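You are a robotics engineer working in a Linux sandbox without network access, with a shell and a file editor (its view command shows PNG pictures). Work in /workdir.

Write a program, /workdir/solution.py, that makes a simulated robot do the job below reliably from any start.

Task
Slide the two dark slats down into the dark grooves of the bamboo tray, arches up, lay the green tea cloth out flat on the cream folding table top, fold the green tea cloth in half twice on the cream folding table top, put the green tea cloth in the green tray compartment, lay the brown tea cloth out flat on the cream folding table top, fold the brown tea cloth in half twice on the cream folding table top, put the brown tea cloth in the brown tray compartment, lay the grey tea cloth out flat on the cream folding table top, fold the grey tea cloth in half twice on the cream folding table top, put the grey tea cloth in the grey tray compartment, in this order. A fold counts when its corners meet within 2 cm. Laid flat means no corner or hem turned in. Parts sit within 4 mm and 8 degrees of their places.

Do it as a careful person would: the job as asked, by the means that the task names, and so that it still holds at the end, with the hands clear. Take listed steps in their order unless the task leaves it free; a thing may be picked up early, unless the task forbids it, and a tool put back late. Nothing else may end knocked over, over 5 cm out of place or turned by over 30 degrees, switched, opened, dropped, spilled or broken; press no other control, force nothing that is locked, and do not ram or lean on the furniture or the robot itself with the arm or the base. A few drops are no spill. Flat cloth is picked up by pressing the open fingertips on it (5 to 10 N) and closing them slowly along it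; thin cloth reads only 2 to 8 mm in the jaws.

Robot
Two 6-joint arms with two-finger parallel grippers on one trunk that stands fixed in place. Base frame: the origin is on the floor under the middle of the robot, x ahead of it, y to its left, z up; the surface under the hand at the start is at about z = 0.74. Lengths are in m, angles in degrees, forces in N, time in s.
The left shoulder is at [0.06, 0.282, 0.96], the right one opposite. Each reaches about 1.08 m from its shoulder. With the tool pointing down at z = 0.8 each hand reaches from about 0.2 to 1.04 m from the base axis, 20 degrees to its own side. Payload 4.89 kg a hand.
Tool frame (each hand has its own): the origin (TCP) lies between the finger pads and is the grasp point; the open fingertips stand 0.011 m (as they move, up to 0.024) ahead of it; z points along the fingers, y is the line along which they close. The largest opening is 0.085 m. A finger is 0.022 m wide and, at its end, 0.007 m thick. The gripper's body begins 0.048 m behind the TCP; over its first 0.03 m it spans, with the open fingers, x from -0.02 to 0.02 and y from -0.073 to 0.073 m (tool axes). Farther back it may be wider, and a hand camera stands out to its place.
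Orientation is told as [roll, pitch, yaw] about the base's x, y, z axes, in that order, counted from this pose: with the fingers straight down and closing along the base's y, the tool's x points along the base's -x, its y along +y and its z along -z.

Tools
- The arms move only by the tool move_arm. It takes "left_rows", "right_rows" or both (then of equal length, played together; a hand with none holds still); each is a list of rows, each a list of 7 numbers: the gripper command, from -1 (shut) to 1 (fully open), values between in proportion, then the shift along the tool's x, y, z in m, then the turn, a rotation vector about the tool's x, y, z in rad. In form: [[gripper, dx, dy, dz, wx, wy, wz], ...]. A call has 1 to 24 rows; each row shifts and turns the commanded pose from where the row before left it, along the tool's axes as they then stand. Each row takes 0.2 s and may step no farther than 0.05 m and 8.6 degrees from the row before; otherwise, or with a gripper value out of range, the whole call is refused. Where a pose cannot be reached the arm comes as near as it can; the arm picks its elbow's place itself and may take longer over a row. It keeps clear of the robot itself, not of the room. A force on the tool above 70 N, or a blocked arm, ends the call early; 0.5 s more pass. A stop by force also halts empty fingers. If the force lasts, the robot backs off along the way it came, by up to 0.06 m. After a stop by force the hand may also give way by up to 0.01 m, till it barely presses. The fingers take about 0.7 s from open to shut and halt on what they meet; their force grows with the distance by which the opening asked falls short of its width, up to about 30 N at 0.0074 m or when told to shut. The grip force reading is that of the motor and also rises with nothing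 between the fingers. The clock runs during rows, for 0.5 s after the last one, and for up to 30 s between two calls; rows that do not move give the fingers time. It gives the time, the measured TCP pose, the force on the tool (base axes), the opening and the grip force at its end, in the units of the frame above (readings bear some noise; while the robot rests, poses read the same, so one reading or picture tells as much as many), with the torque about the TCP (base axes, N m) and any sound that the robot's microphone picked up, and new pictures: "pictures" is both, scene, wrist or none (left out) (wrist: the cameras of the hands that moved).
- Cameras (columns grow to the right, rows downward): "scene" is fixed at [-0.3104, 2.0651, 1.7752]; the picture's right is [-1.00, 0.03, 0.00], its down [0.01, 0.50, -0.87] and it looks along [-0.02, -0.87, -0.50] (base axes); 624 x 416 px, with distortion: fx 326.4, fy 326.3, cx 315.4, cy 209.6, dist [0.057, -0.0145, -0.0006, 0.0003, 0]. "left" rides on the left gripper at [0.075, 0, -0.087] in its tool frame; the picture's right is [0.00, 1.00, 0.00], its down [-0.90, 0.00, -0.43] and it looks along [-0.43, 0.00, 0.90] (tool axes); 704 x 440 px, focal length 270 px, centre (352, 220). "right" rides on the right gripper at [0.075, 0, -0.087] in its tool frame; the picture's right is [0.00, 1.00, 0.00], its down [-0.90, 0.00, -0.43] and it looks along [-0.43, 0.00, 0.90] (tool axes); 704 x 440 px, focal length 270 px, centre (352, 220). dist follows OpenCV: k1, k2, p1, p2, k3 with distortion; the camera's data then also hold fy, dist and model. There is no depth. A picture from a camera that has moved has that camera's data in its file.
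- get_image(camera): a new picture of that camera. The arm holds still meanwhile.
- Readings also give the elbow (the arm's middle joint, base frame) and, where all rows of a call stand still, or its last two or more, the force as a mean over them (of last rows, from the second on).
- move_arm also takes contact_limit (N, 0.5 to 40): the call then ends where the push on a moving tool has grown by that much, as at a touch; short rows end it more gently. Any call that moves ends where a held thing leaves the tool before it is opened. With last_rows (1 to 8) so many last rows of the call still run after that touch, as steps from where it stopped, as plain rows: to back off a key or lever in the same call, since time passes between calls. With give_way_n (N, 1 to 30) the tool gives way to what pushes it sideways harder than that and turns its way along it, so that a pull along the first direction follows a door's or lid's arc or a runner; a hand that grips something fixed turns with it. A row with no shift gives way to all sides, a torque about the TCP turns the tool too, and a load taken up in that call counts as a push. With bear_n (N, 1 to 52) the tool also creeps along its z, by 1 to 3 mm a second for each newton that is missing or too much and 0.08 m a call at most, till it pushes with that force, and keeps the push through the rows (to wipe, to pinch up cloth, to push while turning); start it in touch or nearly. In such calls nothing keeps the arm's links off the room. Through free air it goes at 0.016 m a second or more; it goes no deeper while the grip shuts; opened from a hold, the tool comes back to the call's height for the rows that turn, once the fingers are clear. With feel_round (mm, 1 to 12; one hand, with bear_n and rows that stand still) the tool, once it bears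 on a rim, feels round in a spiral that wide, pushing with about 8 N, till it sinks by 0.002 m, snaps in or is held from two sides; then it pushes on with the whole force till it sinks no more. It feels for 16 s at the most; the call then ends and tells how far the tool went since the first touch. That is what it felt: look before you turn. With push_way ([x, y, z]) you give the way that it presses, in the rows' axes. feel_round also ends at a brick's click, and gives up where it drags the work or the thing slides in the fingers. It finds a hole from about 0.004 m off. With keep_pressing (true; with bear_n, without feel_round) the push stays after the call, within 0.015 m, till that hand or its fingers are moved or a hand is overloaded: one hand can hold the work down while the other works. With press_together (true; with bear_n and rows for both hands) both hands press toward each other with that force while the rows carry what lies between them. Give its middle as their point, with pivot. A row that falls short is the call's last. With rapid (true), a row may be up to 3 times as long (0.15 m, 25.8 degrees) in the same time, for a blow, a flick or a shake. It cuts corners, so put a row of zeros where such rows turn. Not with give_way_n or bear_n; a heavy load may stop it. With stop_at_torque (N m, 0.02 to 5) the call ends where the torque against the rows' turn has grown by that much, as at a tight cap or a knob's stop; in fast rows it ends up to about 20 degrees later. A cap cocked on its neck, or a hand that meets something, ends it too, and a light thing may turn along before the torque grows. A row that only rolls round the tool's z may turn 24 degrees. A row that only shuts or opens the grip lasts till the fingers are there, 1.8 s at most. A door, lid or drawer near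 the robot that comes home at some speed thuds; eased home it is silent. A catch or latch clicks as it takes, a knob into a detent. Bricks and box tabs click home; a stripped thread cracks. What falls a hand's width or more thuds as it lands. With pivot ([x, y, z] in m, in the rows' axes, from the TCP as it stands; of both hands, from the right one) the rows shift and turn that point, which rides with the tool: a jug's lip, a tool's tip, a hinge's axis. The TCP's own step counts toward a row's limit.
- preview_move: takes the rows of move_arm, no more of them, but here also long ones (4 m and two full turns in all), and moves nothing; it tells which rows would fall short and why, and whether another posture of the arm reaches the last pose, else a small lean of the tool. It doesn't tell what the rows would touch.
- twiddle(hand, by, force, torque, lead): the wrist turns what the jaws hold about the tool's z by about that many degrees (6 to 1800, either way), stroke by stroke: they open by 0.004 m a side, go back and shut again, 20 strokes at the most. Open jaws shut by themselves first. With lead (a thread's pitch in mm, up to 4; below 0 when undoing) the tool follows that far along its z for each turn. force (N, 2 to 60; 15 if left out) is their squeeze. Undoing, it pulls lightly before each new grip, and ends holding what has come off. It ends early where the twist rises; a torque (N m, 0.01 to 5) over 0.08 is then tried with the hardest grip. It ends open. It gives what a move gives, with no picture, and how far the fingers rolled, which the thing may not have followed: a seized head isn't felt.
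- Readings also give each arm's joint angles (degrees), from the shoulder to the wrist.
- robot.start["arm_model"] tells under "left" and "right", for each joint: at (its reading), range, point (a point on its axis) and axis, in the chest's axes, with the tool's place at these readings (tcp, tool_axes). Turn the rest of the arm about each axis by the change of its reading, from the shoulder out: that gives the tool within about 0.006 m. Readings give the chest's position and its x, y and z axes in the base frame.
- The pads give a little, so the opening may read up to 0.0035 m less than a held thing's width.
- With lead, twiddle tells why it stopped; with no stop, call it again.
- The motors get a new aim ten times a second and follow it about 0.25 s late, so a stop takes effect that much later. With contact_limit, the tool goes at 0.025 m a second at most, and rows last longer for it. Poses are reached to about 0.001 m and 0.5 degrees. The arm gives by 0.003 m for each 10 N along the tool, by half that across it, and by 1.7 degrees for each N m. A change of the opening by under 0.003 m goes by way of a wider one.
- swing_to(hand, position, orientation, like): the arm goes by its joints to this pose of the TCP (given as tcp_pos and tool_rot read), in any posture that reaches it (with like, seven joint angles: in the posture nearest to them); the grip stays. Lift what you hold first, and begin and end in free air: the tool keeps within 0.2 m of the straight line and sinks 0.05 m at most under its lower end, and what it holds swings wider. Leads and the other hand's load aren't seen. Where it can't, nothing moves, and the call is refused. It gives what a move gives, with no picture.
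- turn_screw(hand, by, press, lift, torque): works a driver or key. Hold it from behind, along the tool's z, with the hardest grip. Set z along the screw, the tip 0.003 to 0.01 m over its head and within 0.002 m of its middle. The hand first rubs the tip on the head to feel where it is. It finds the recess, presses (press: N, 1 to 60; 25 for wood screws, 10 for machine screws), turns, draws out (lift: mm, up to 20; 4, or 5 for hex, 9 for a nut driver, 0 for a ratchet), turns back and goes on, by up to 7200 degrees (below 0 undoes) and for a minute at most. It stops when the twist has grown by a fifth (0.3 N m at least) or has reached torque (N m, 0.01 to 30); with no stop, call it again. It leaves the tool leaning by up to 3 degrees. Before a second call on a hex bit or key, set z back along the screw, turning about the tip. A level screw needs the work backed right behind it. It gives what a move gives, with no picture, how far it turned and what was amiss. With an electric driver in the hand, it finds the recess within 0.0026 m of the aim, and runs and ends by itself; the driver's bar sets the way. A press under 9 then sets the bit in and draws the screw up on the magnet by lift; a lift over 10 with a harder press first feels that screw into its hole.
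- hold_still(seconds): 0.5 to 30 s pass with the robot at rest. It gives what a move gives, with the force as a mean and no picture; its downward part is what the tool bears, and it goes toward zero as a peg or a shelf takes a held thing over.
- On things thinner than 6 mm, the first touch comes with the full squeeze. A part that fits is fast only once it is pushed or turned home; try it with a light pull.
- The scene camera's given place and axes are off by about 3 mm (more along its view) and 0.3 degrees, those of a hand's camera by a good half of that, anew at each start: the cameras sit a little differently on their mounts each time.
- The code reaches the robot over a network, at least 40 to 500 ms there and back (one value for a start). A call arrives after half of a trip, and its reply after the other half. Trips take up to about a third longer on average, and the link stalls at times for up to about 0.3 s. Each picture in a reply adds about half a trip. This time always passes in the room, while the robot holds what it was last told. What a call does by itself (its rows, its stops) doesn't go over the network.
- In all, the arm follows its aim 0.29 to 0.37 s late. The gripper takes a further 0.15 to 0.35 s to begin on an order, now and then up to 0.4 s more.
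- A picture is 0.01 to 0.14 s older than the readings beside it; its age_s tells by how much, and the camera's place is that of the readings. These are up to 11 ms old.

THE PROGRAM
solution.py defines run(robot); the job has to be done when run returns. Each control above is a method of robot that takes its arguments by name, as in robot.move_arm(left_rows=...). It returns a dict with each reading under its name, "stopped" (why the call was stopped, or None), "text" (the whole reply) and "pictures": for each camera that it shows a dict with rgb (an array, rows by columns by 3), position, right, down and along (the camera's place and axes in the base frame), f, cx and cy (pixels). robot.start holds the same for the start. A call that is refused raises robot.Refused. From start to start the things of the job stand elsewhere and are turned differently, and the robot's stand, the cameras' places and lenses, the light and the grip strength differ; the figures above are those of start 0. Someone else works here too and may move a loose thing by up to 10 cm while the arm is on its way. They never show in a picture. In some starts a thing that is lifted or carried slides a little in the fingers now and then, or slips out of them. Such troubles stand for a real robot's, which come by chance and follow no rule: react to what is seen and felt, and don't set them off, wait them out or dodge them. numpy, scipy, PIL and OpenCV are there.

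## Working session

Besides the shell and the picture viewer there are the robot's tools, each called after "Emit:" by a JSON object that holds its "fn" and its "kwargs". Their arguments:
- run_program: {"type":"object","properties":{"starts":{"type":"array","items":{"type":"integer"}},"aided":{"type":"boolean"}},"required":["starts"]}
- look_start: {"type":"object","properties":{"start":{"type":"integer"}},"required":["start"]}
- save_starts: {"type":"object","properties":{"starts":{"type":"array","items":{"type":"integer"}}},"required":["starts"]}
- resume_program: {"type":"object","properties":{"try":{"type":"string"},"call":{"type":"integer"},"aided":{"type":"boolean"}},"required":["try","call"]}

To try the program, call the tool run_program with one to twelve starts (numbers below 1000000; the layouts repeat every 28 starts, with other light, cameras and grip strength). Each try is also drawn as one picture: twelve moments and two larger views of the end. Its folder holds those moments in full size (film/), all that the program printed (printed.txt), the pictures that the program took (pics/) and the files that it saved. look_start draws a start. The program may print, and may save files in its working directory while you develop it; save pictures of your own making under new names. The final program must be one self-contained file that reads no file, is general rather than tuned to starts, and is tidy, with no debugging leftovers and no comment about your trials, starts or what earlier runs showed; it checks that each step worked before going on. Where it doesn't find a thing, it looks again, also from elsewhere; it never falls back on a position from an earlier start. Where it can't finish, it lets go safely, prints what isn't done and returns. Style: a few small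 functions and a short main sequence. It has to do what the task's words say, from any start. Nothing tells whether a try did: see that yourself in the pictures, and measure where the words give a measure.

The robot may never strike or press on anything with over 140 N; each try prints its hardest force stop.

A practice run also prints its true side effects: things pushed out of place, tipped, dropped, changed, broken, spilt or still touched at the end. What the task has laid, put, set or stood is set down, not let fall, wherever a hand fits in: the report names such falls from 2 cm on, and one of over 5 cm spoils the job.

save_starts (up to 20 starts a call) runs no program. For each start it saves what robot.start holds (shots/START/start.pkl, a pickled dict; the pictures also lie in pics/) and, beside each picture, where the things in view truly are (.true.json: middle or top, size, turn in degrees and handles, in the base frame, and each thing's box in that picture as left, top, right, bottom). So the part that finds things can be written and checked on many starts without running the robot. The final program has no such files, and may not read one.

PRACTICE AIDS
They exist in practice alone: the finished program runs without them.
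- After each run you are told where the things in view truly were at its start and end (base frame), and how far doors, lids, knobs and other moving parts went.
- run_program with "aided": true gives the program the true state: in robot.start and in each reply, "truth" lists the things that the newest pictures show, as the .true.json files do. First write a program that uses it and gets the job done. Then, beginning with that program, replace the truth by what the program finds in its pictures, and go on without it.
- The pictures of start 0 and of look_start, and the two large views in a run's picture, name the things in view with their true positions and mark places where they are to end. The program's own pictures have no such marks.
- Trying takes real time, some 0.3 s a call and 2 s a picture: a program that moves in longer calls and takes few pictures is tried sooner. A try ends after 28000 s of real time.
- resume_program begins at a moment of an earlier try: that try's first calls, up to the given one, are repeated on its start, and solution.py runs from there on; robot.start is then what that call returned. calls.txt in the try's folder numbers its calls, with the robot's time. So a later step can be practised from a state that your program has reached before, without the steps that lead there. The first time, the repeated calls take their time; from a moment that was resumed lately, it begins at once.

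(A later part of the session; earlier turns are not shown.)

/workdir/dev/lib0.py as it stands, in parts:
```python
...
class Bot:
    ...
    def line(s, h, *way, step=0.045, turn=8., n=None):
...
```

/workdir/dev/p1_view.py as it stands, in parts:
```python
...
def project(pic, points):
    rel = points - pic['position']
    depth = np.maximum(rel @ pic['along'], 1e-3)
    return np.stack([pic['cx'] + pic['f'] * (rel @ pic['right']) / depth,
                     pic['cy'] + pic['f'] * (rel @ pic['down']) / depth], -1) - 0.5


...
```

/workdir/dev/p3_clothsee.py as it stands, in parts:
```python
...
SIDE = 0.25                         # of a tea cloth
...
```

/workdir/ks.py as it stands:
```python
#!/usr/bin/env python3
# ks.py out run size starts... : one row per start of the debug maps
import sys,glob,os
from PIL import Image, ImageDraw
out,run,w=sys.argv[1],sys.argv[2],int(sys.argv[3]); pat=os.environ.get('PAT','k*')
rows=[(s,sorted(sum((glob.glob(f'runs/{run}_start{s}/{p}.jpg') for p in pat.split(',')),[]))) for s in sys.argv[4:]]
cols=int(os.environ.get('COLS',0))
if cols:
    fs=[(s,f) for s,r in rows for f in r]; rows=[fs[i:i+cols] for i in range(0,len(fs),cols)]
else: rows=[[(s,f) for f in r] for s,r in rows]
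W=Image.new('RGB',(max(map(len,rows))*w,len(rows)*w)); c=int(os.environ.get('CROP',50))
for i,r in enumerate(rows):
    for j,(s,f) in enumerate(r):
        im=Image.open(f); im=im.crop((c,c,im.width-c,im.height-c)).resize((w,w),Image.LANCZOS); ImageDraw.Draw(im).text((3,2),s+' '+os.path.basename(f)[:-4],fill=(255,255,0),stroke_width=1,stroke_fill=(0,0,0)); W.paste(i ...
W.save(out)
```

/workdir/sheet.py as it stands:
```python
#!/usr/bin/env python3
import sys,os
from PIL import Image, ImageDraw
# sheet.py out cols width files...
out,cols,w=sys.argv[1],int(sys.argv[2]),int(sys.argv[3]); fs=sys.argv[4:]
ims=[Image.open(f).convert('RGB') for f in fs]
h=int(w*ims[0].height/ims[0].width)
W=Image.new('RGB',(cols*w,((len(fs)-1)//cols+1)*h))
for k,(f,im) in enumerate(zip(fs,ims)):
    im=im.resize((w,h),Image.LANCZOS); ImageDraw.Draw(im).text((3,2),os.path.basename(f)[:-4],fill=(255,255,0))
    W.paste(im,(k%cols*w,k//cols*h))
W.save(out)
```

```bash
cd /workdir; python3 ks.py v/a.jpg 007 220 0 1 2 3 4 5; python3 ks.py v/b.jpg 007 220 6 7 8 9 10 11; for s in 0 1 2 3 4 5 6 7 8 9 10 11; do echo "== $s $(head -1 runs/007_start$s/log.txt | cut -c1-15)"; grep -E "^(k0|pinch|span|box)|ROOM|left the" runs/007_start$s/log.txt | sed -E "s/^k0([0-9]+)_[a-z]+ area/\n\1 a/; s/pinch \{//; s/'(l|r)[a-z]+':/\1/g; s/\}//; s/^box \[(.*)\] [-0-9.]+/[\1]/; s/.*(ROOM [-0-9.]+).*/\1/; s/.*\((left|right) hand\): the held.*/SLIP \1/" | tr '\n' ' ' | sed 's/  */ /g; s/ \([01][0-9]\) a/\n \1 a/g'; echo; done
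```

```text
== 0 green 0.025 0 M

 01 a 0.394 [0.225 0.162] 0.064 l 2.4
 02 a 0.416 [0.145 0.296] 0.093 r 0.7, l 0.4
 03 a 0.417 [0.143 0.297] 0.09 r 2.0, l 1.9 SLIP left
 04 a 0.363 [0.145 0.241] 0.076 r 1.7, l 1.9 span 0.289
 05 a 0.566 [0.25 0.208] 0.089 r 1.4, l 1.5 span 0.318
 06 a 0.544 [0.243 0.239] 0.126 r 0.2, l 1.9
 07 a 0.536 [0.238 0.228] 0.122 r 1.6, l 1.8 span 0.238
 08 a 0.816 
== 1 brown 0.025 1 M

 01 a 0.339 [0.189 0.152] 0.06 l 2.4
 02 a 0.36 [0.228 0.176] 0.085 r 1.7, l 1.7 span 0.283
 03 a 0.684 [0.25 0.24] 0.095 r 2.1, l 1.9 span 0.2
 04 a 0.835 [0.246 0.248] 0.024 r 2.1, l 3.1 span 0.218
 05 a 0.918 [0.251 0.247] 0.011 l 2.5, r 0.8 
== 2 grey 0.025 2 Mo

 01 a 0.269 [0.195 0.119] 0.052 l 3.1
 02 a 0.327 [0.277 0.111] 0.048 r 2.8, l 2.9 span 0.258
 03 a 0.555 [0.329 0.169] 0.103 r 2.2, l 3.3 span 0.257
 04 a 0.455 [0.335 0.154] 0.108 r 2.4, l 3.1 span 0.242
 05 a 0.443 [0.345 0.152] 0.108 r 2.8, l 1.9 span 0.216 ROOM 0.014 ROOM 0.013 ROOM 0.015
 06 a 0.776 [0.244 0.221] 0.019 r 2.7, l 2.1 span 0.229
 07 a 0.768 [0.251 0.215] 0.027 SLIP right r 0.0, l 1.8
 08 a 0.771 
== 3 green 0.035 1 M

 01 a 0.381 [0.167 0.191] 0.048 r 2.2
 02 a 0.521 [0.2 0.243] 0.101 l 1.9
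 03 a 0.473 [0.308 0.144] 0.066 r 1.8, l 2.5 span 0.194 ROOM 0.018 ROOM 0.018
 04 a 0.643 [0.256 0.25 ] 0.141 l 3.0
 05 a 0.387 [0.128 0.295] 0.06 r 3.9, l 2.9 span 0.253
 06 a 0.342 [0.31 0.144] 0.106 l 2.9
 07 a 0.372 [0.244 0.133] 0.06 l 3.3
 08 a 0.319 
== 4 brown 0.035 0 M

 01 a 0.311 [0.156 0.167] 0.04 ROOM 0.019 ROOM 0.018 ROOM 0.019 r 4.2, l 2.5 ROOM -0.013 ROOM -0.010 span 0.241 ROOM 0.018 ROOM 0.018
 02 a 0.359 [0.161 0.243] 0.119 l 6.3
 03 a 0.32 [0.244 0.116] 0.046 r 3.9, l 2.9 span 0.26
 04 a 0.505 [0.217 0.242] 0.122 l 2.5
 05 a 0.352 [0.134 0.272] 0.073 r 0.0, l 6.4
 06 a 0.336 [0.121 0.266] 0.05 r 2.1, l 8.5 ROOM 0.017 ROOM 0.018 span 0.237 ROOM 0.016 ROOM 0.017
 07 a 0.934 [0.25 0.251] 0.01 l 2.3, r 1.9
 08 a 0.481 [0.262 0.126] 0.013 l 3.9
 09 a 0.257 [0.137 0.127] 0.006 
== 5 grey 0.035 1 Mo

 01 a 0.246 [0.147 0.221] 0.075 l 0.1
 02 a 0.25 [0.142 0.236] 0.081 l 0.0
 03 a 0.251 [0.135 0.252] 0.092 l 0.2
 04 a 0.243 [0.127 0.249] 0.099 l 0.0
 05 a 0.244 [0.12 0.25] 0.11 l 2.3
 06 a 0.381 [0.286 0.211] 0.115 l 2.7
 07 a 0.378 [0.187 0.257] 0.107 r 3.4, l 1.6 ROOM 0.003 ROOM 0.003 span 0.245 ROOM -0.003 ROOM -0.001 ROOM 0.018
 08 a 0.507 [0.258 0.209] 0.106 l 2.2
 09 a 0.318 [0.185 0.22 ] 0.058 l 3.1
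 10 a 0.349 [0.181 0.276] 0.089 r 3.5, l 2.5 ROOM -0.005 ROOM -0.003 span 0.236 ROOM -0.006 ROOM -0.003 ROOM 0.014 ROOM 0.019
 11 a 0.27 
== 6 green 0.025 2 M

 01 a 0.343 [0.196 0.149] 0.052 SLIP left l 0.0
 02 a 0.358 [0.207 0.146] 0.049 l 1.9
 03 a 0.376 [0.254 0.137] 0.081 r 3.1, l 2.1 span 0.242 ROOM 0.018
 04 a 0.618 [0.266 0.169] 0.021 r 2.3, l 2.3 span 0.223
 05 a 0.904 [0.253 0.239] 0.012 l 2.4, r 1.6
 06 a 0.492 [0.258 0.127] 0.01 l 9.1
 07 a 0.301 [0.194 0.143] 0.065 
== 7 brown 0.025 1 M

 01 a 0.329 [0.141 0.203] 0.054 l 2.0
 02 a 0.359 [0.138 0.234] 0.039 r 3.2, l 0.0
 03 a 0.341 [0.128 0.233] 0.064 l 1.7
 04 a 0.37 [0.175 0.229] 0.067 l 2.1
 05 a 0.419 [0.139 0.289] 0.073 r 1.8, l 1.7 span 0.249
 06 a 0.377 [0.288 0.144] 0.1 SLIP left l 0.0
 07 a 0.379 [0.292 0.144] 0.101 r 2.8, l 2.3 span 0.239
 08 a 0.418 [0.297 0.16 ] 0.107 l 2.3
 09 a 0.344 
== 8 grey 0.025 0 Mo

 01 a 0.295 [0.184 0.178] 0.065 l 2.6
 02 a 0.331 [0.272 0.117] 0.068 r 2.3, l 2.3 ROOM -0.005 ROOM -0.001 span 0.221 ROOM -0.002 ROOM -0.001 ROOM 0.015 ROOM 0.015
 03 a 0.723 [0.277 0.199] 0.051 l 2.8
 04 a 0.363 [0.168 0.213] 0.102 r 2.6, l 2.0 ROOM 0.003 ROOM 0.007 span 0.206 ROOM -0.003 ROOM -0.002 ROOM 0.013 ROOM 0.013
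 05 a 0.318 [0.228 0.173] 0.124 r 2.0, l 2.2 ROOM 0.008 ROOM 0.009 span 0.214 ROOM -0.003 ROOM -0.002 ROOM 0.014 ROOM 0.015
 06 a 0.858 [0.25 0.242] 0.035 r 2.0, l 3.0 span 0.201
 07 a 0.878 [0.255 0.243] 0.017 r 2.0, l 2.6 span 0.21
 08 a 0.852 
== 9 green 0.035 1 M

 01 a 0.28 [0.166 0.158] 0.045 l 2.9
 02 a 0.36 [0.241 0.124] 0.041 r 2.8, l 2.3 span 0.213
 03 a 0.556 [0.25 0.15] 0.011 r 1.9, l 2.8 span 0.221
 04 a 0.889 [0.249 0.241] 0.014 l 2.8, r 1.8
 05 a 0.466 [0.257 0.125] 0.019 l 8.0
 06 a 0.327 [0.199 0.152] 0.059 
== 10 brown 0.035 2 M

 01 a 0.349 [0.187 0.163] 0.042 l 1.7
 02 a 0.47 [0.301 0.165] 0.098 r 1.9, l 2.0 ROOM -0.002 ROOM -0.001 span 0.203 ROOM -0.011 ROOM -0.010 ROOM 0.003 ROOM 0.004
 03 a 0.348 [0.304 0.119] 0.064 r 4.4, l 3.1 ROOM -0.001 ROOM -0.001 span 0.21 ROOM -0.008 ROOM -0.008 ROOM 0.007 ROOM 0.007
 04 a 0.332 [0.314 0.113] 0.072 l 0.2
 05 a 0.334 [0.308 0.115] 0.067 ROOM 0.020 r 4.7, l 0.0
 06 a 0.328 [0.31 0.104] 0.059 r 8.6, l 3.0 ROOM -0.001 ROOM -0.001 span 0.219 ROOM -0.009 ROOM -0.007 ROOM 0.008 ROOM 0.003
 07 a 0.312 [0.308 0.107] 0.063 l 0.0
 08 a 0.314 [0.304 0.11 ] 0.058 r 5.3, l 3.6 ROOM -0.001 ROOM -0.001 span 0.219 ROOM -0.009 ROOM -0.007 ROOM 0.007 ROOM 0.003
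 09 a 0.294 
== 11 grey 0.035 1 Mo

 01 a 0.289 [0.171 0.198] 0.07 l 1.9
 02 a 0.298 [0.1 0.257] 0.038 r 3.8, l 2.2 span 0.206
 03 a 0.323 [0.283 0.14 ] 0.094 r 2.4, l 3.6 span 0.263
 04 a 0.385 [0.292 0.156] 0.097 r 2.1, l 4.1 span 0.262
 05 a 0.393 [0.327 0.156] 0.11 r 1.5, l 2.4 span 0.233
 06 a 0.826 [0.243 0.252] 0.031 r 2.3, l 2.3 span 0.206
 07 a 0.743 
```

View /workdir/v/a.jpg

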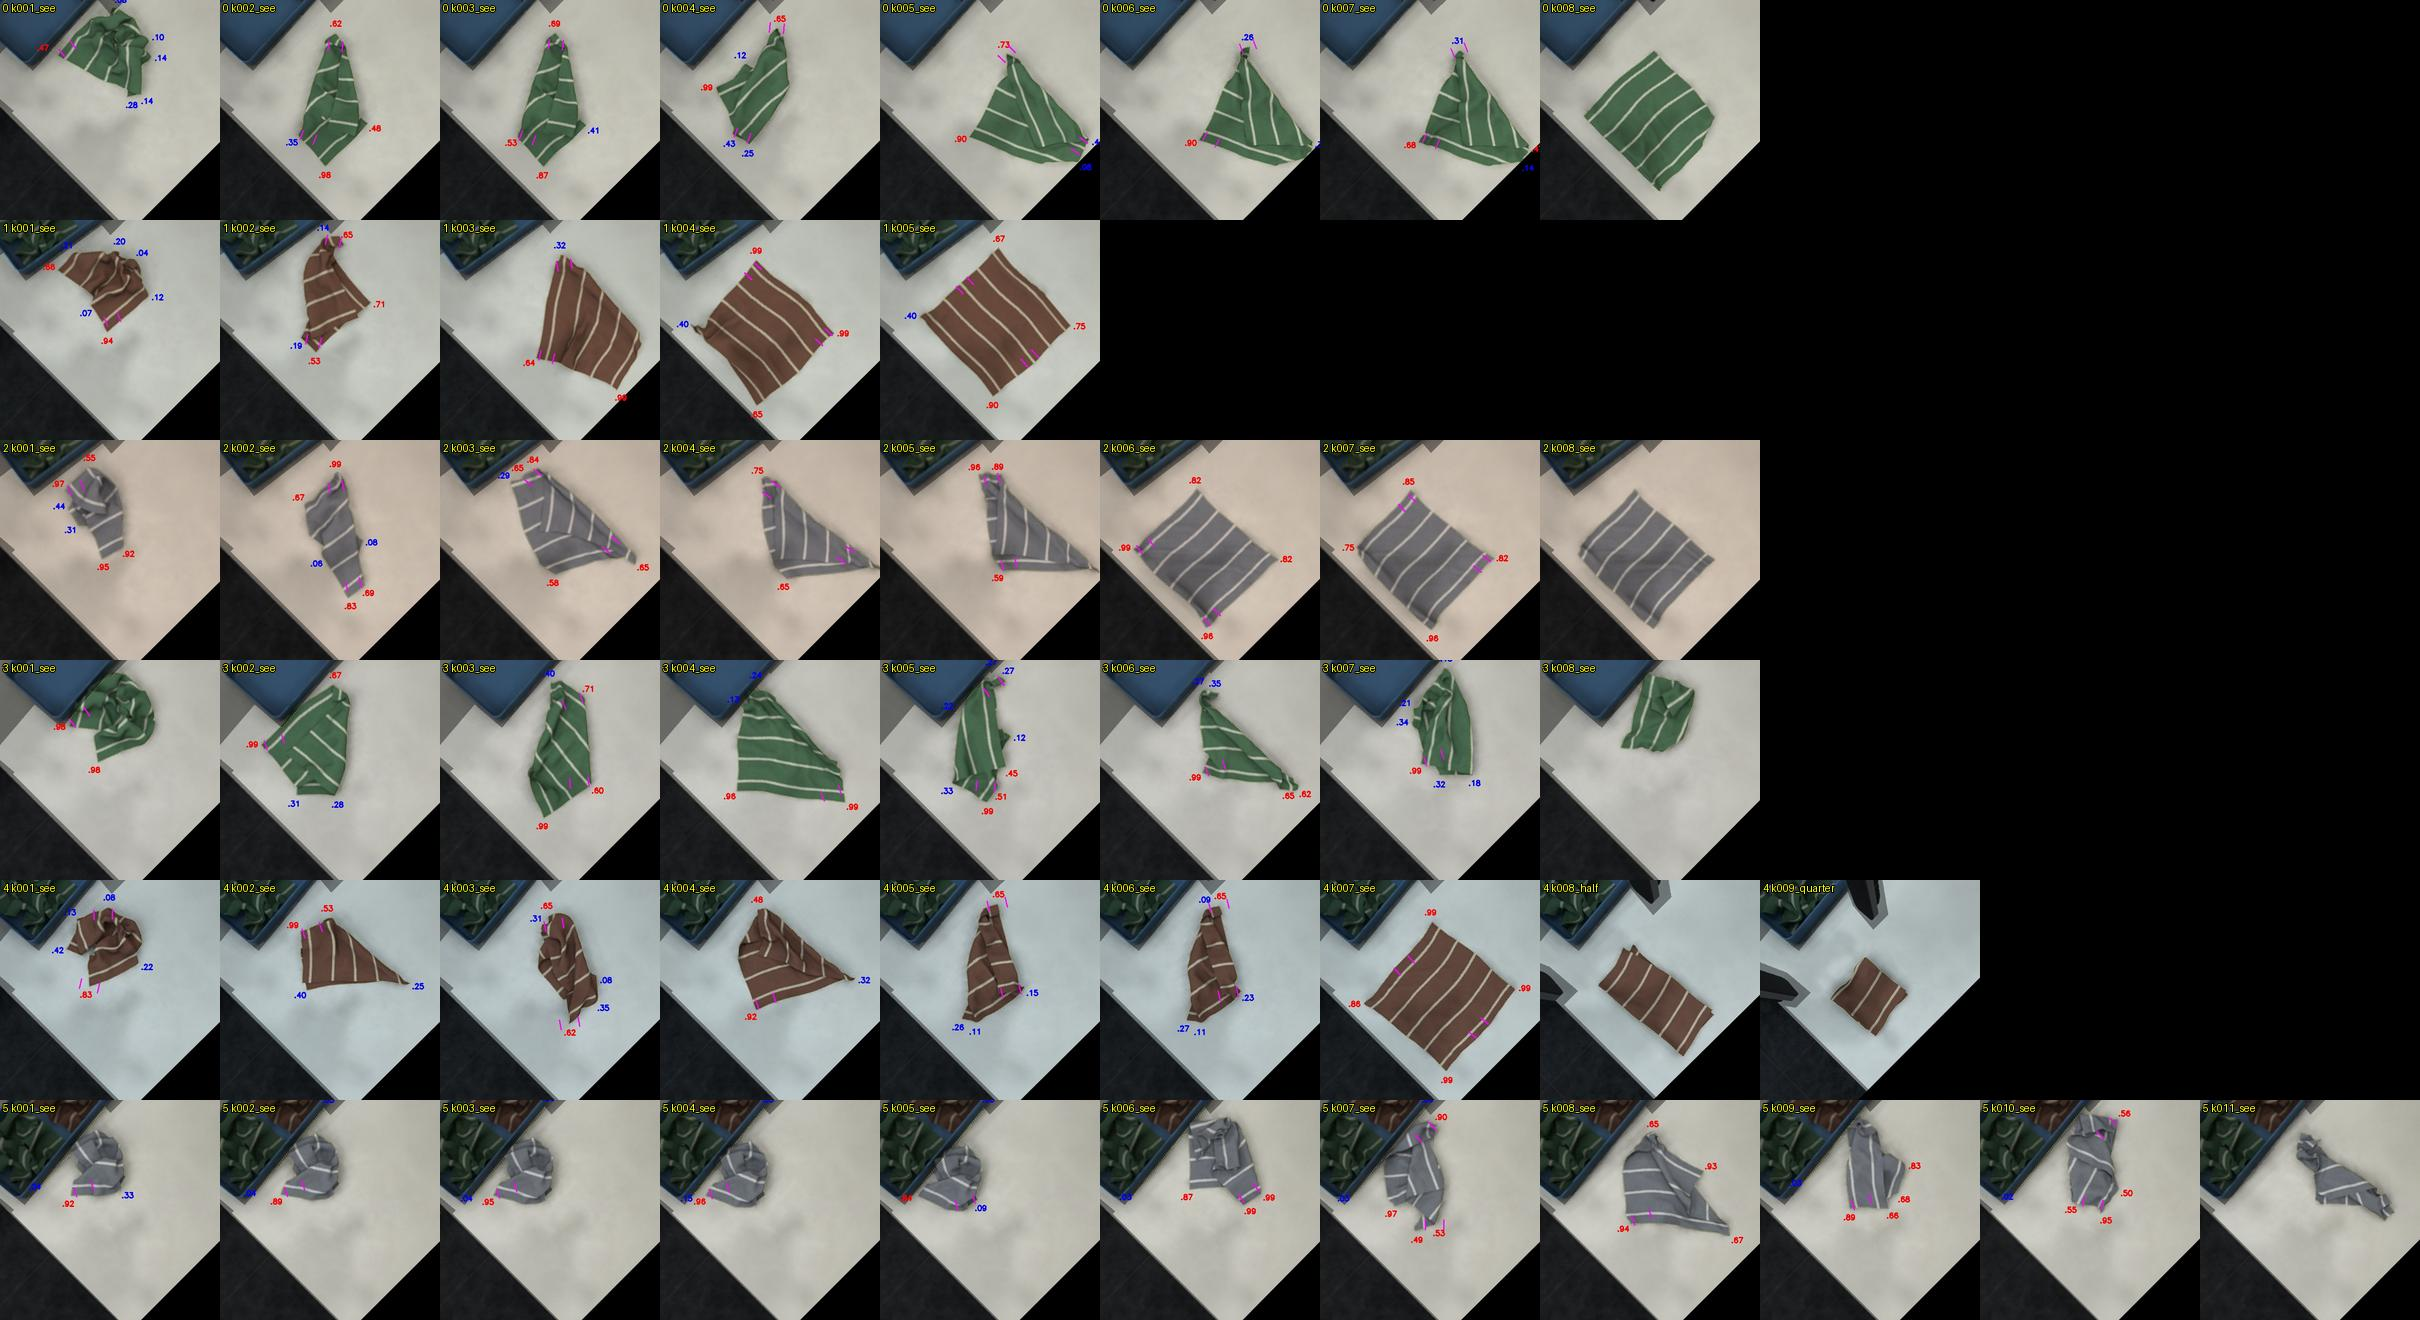

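View /workdir/v/b.jpg

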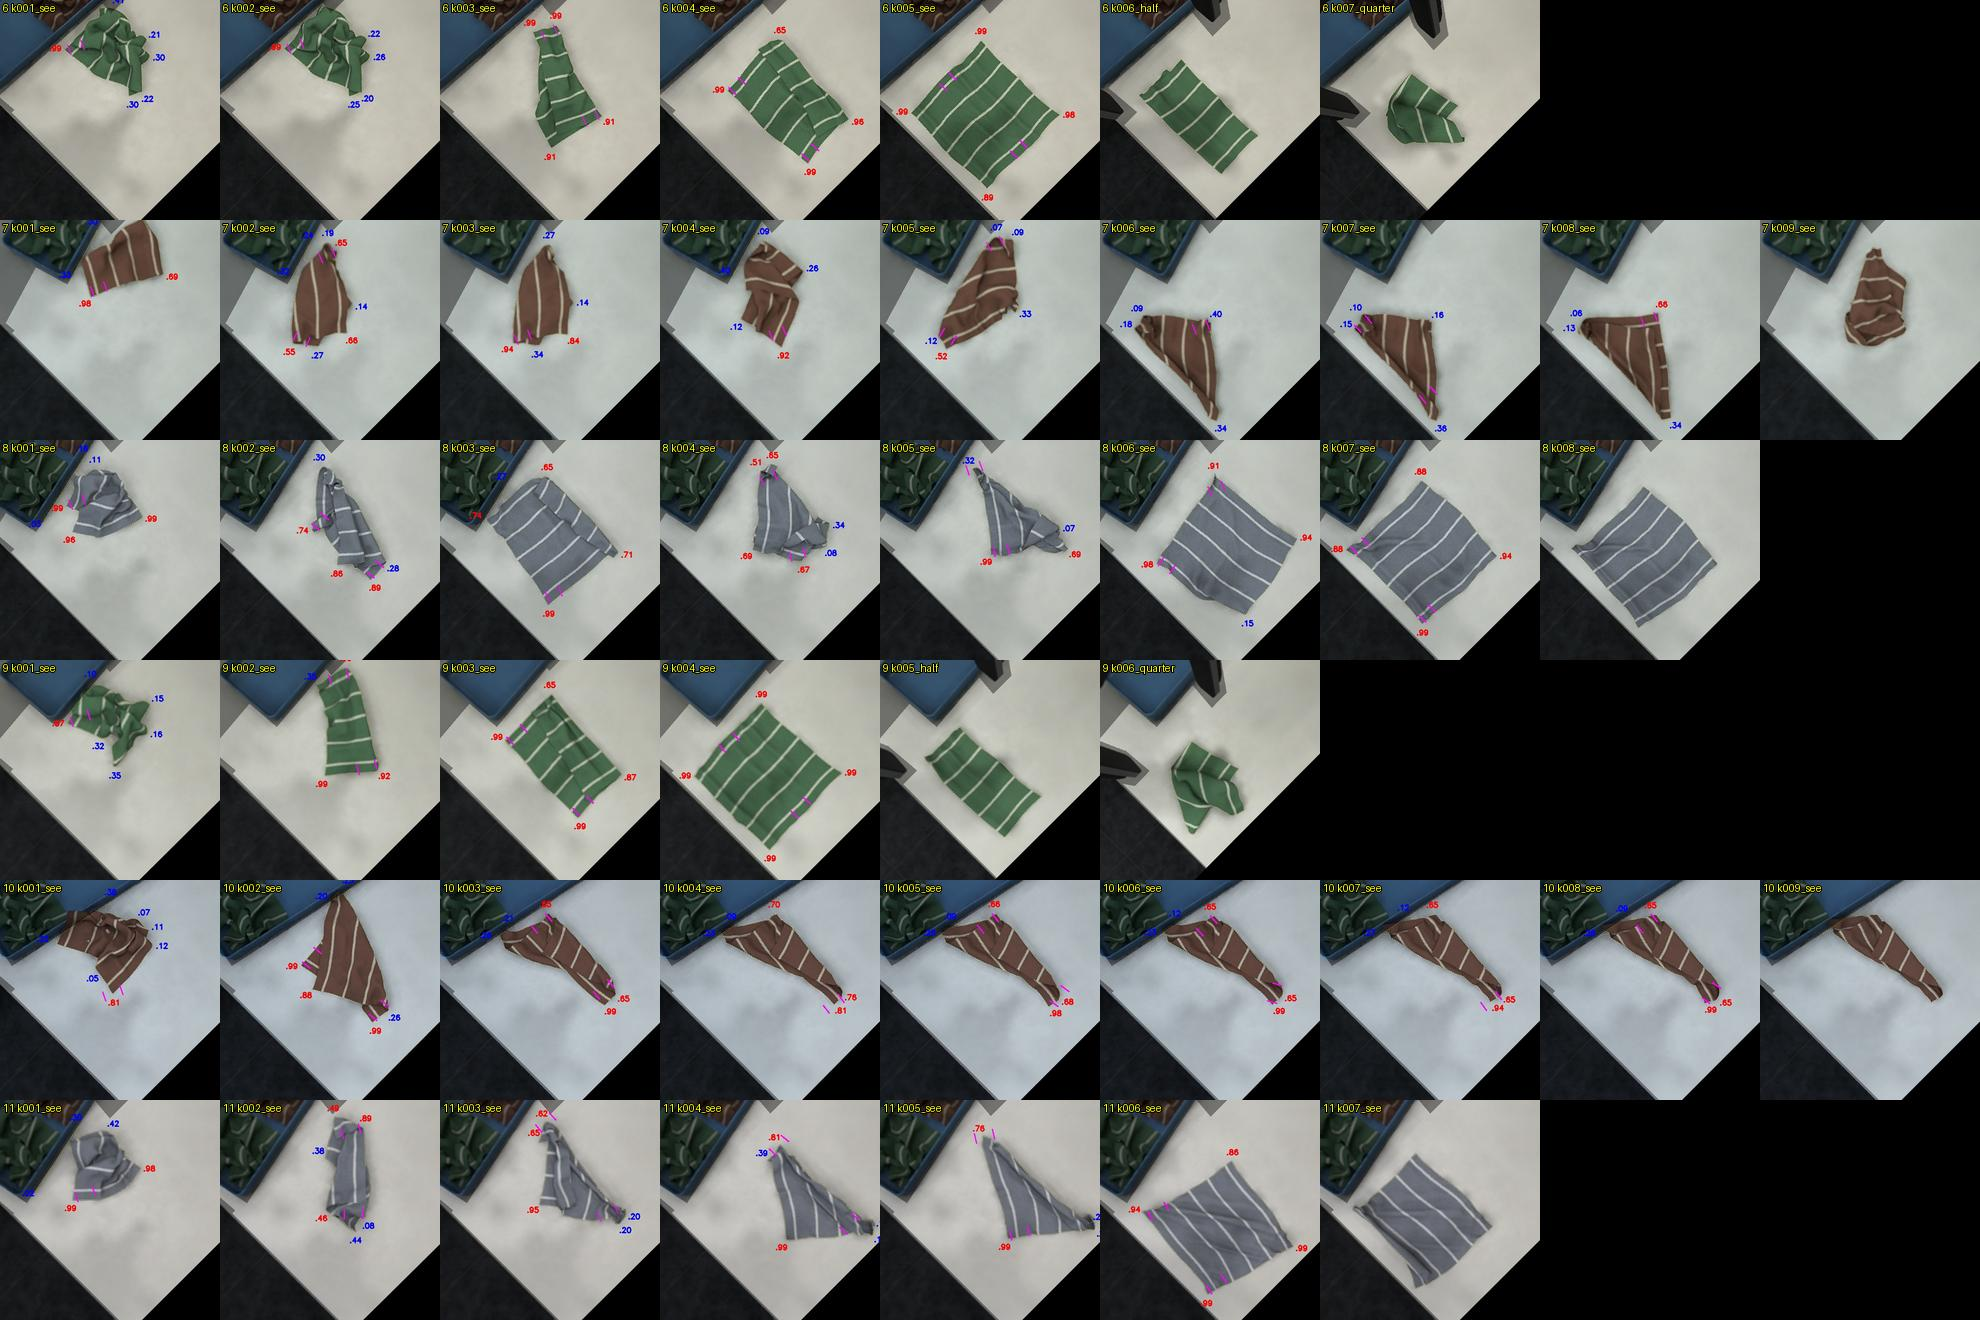

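```bash
cd /workdir
ls runs/007_start6/pics | grep png | tr '\n' ' '; tail -32 runs/007_start6/log.txt | cut -c1-190; python3 sheet.py v/a.jpg 3 640 $(ls runs/007_start6/pics/*.png | tail -14 | head -12)
```

```text
000_left.png 000_right.png 000_scene.png 015_left.png 025_left.png 041_left.png 051_left.png 052_right.png 056_left.png 057_right.png 062_left.png 071_left.png 073_right.png 077_left.png 078_right.png 083_left.png 090_left.png 091_right.png 095_left.png 096_right.png 100_left.png 108_left.png 109_right.png 116_left.png   #60 t131 n10 5.0/13s L 0.826 0.408 h0.005 y-135 l0 w37.2 R 0.665 0.249 h0.005 y-128 l0 w37.4
  #61 t132 n3 1.6/2s L 0.824 0.409 h0.110 y-135 l0 w37.2 R 0.665 0.250 h0.110 y-128 l1 w37.4
  #62 t136 n6 3.3/4s L 0.807 0.227 h0.337 y-135 l10 e[-2  3  0] w85.3 R 0.601 -0.151 h0.178 y-128 l0 w37.4
k005_see area 0.904
box [0.253 0.239] 43.479 0.012
  #64 t140 n6 4.0/5s L 0.897 0.333 h0.070 y-136 l0 w25.3 R 0.731 0.180 h0.070 y-136 l0 e[-3  0  0] w25.3
  #65 t141 n3 1.7/3s L 0.898 0.333 h0.005 y-136 l0 w25.3 R 0.735 0.180 h0.005 y-136 l0 w25.3
  #66 t145 n12 3.4/17s L 0.898 0.333 h0.002 y-136 l1 e[ 1  0 -3] w2.4 F[-2.5 -1.2  7.8] R 0.736 0.181 h0.002 y-137 l0 w1.6 F[ 1.1 -0.2  7.5]
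  #67 t146 n1 1.3/8s L 0.897 0.333 h0.023 y-136 l0 e[-1  0 -4] w2.4 R 0.735 0.181 h0.022 y-136 l0 e[ 0  0 -5] w1.6
pinch {'left': 2.4, 'right': 1.6}
  #68 t148 n4 2.1/12s L 0.898 0.333 h0.134 y-136 l0 w2.4 R 0.736 0.181 h0.133 y-136 l2 w1.6
  #71 t151 n2 2.9/12s L 0.948 0.279 h0.131 y-137 l1 w2.4 R 0.786 0.126 h0.131 y-137 l3 w1.6 F[1.6 1.2 0.1]
  #72 t154 n10 3.1/19s L 0.853 0.377 h0.005 y-136 l0 w2.4 R 0.692 0.224 h0.005 y-134 l0 w1.6 F[1.1 1.3 1.5]
  #75 t157 n4 2.9/12s L 0.854 0.377 h0.008 y-136 l0 w37.1 R 0.692 0.224 h0.008 y-134 l0 w36.9
  #76 t159 n3 1.6/6s L 0.855 0.377 h0.110 y-136 l0 w37.1 R 0.692 0.224 h0.110 y-134 l1 w36.9
  #77 t161 n6 2.5/4s L 0.810 0.224 h0.238 y-135 l10 w85.3 R 0.597 -0.151 h0.181 y-128 l0 e[-3 -1  1] w36.9
k006_half area 0.492
box [0.258 0.127] 44.829 0.01
  #79 t164 n6 3.0/4s L 0.804 0.258 h0.070 y-46 l0 w50.2
  #80 t166 n3 1.6/4s L 0.803 0.259 h0.004 y-46 l0 w50.2
  #81 t170 n18 4.6/24s L 0.804 0.259 h0.002 y-45 l0 w9.1 F[0.6 1.  7. ]
  #82 t172 n1 1.3/4s L 0.803 0.259 h0.023 y-45 l0 e[-1  0 -4] w9.1
pinch {'left': 9.1}
  #83 t174 n4 1.8/7s L 0.804 0.259 h0.134 y-45 l0 w9.1
  #86 t176 n2 2.4/6s L 0.857 0.311 h0.130 y-45 l0 w9.1
  #87 t179 n10 3.1/14s L 0.762 0.216 h0.004 y-45 l0 w9.1
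  #88 t181 n4 1.8/8s L 0.761 0.216 h0.008 y-45 l0 w37.1
  #89 t182 n3 1.6/7s L 0.761 0.217 h0.111 y-45 l0 w37.1 R 0.598 -0.151 h0.181 y-128 l0 w36.9
  #90 t185 n6 2.3/4s L 0.809 0.224 h0.178 y-135 l10 w85.3 R 0.601 -0.150 h0.179 y-128 l0 w36.9
k007_quarter area 0.301
box [0.194 0.143] 34.249 0.065
Mon Dec 21 19:23:28 2026
```

View /workdir/v/a.jpg

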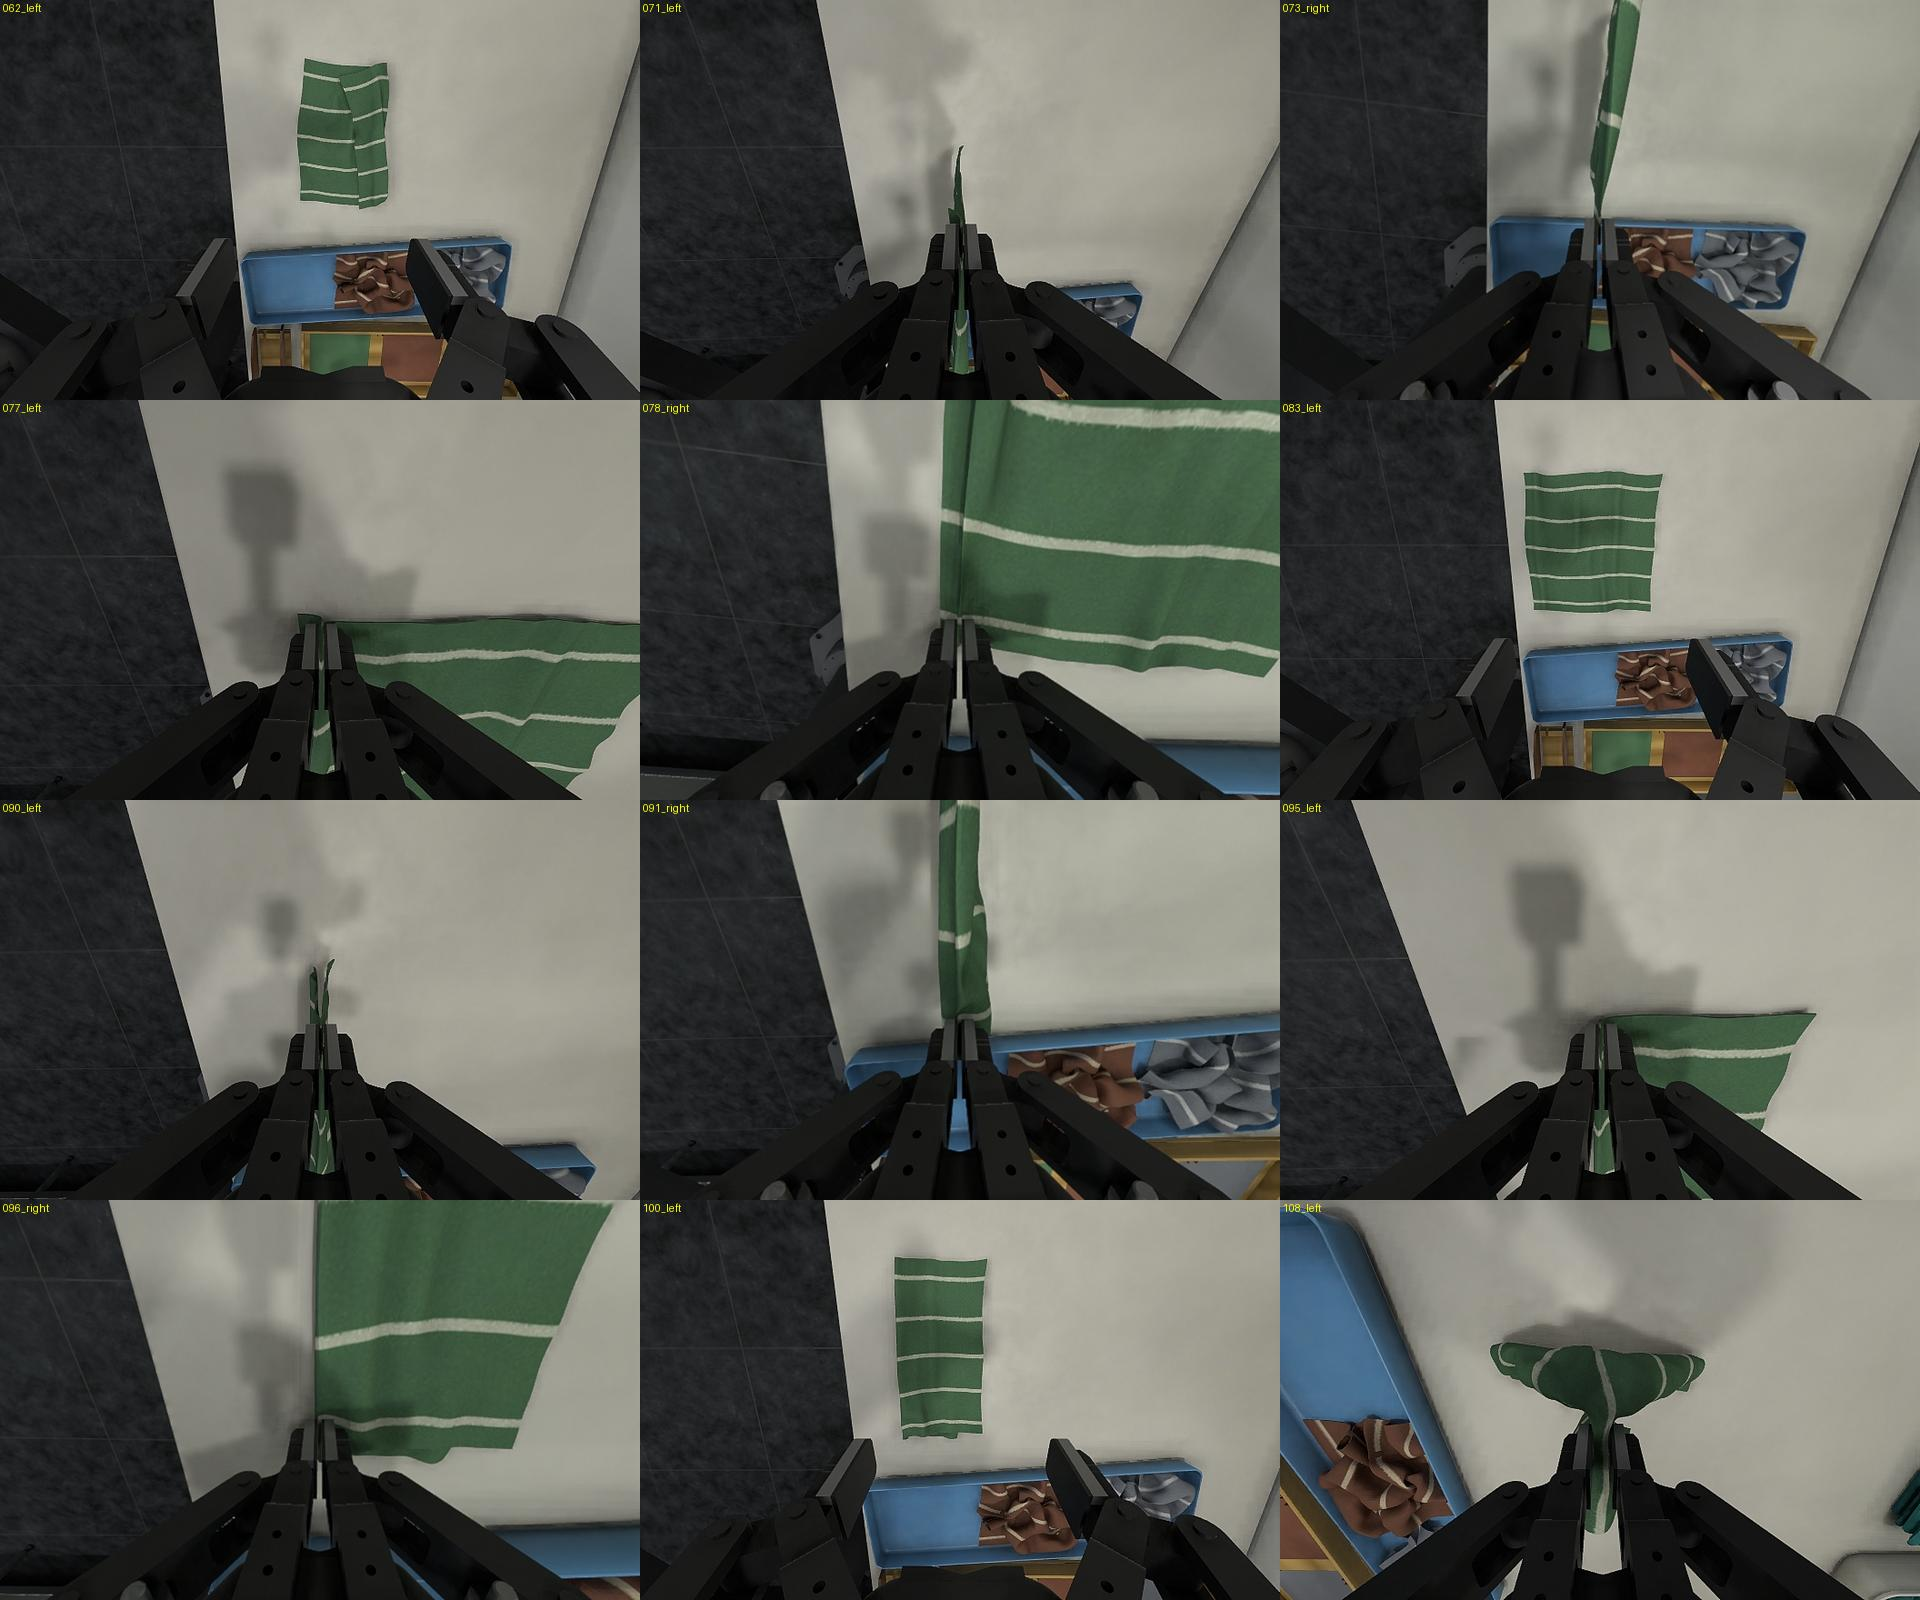

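```bash
cd /workdir && cat > zoom.py <<'E'
#!/usr/bin/env python3
# zoom.py out cols half px run_start/kNNN ... : table-aligned close maps
import sys,glob,pickle,numpy as np,cv2
sys.path.insert(0,'/workdir')
def project(pic, points):
    rel = points - pic['position']; depth = np.maximum(rel @ pic['along'], 1e-3)
    return np.stack([pic['cx'] + pic['f'] * (rel @ pic['right']) / depth, pic['cy'] + pic['f'] * (rel @ pic['down']) / depth], -1) - 0.5
out,cols,half,n=sys.argv[1],int(sys.argv[2]),float(sys.argv[3]),int(sys.argv[4]); ims=[]
for f in sys.argv[5:]:
  for g0 in sorted(glob.glob(f'runs/{f}*.pkl')):
    d=pickle.load(open(g0,'rb')); pic=d['pic']; ax=np.array([[1,1],[-1,1]])/2**.5
    g=np.stack(np.meshgrid(np.linspace(-half,half,n),np.linspace(half,-half,n)),-1)
    xy=np.array(d.get('mid',d['xy']))[:2]+g@ax
    im=cv2.remap(pic['rgb'],project(pic,np.dstack([xy,np.full(xy.shape[:2],0.742+d.get('h',0))])).astype(np.float32),None,cv2.INTER_CUBIC)[...,::-1].astype(float)
    im=np.clip(im*215/np.percentile(im,90),0,255).astype(np.uint8).copy()
    for k in np.arange(0,n,0.02*n/2/half): cv2.line(im,(int(k),n-7),(int(k),n),(0,0,255))
    cv2.putText(im,g0[5:-4].replace('_start',' s'),(3,14),0,0.5,(0,255,255),1); ims.append(im)
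while len(ims)%cols: ims.append(ims[0]*0)
cv2.imwrite(out,np.vstack([np.hstack(ims[i:i+cols]) for i in range(0,len(ims),cols)]))
E
python3 zoom.py v/a.jpg 5 0.16 400 007_start0/k008 007_start1/k00[45] 007_start2/k00[67] 007_start4/k00[789] 007_start6/k00[56] 007_start8/k00[678] 007_start9/k00[45] 007_start11/k00[67] 007_start0/k007 007_start2/k005 007_start11/k005; python3 sheet.py v/b.jpg 3 600 $(ls runs/007_start4/pics/*left.png | tail -2) $(ls runs/007_start9/pics/*left.png | tail -2 | head -1); grep -A8 "k001_see" runs/007_start5/log.txt | cut -c1-150
```

```text
k001_see area 0.246
box [0.147 0.221] 39.043 0.075
take ['left'] [np.float32(0.92)]
  #12 t26 n4 3.2/4s L 0.852 0.280 h0.071 y-110 l0 w35.7
  #13 t27 n3 1.3/4s L 0.854 0.280 h0.004 y-110 l0 w35.7
  #14 t30 n14 3.6/20s L 0.855 0.279 h0.003 y-110 l0 w0.1 F[ 1.1 -1.1  7.1]
  #15 t31 n1 0.9/7s L 0.855 0.280 h0.025 y-110 l0 e[ 0  0 -3] w0.1
pinch {'left': 0.1}
  #16 t33 n1 1.6/2s L 0.855 0.280 h0.025 y-110 l0 w34.8
```

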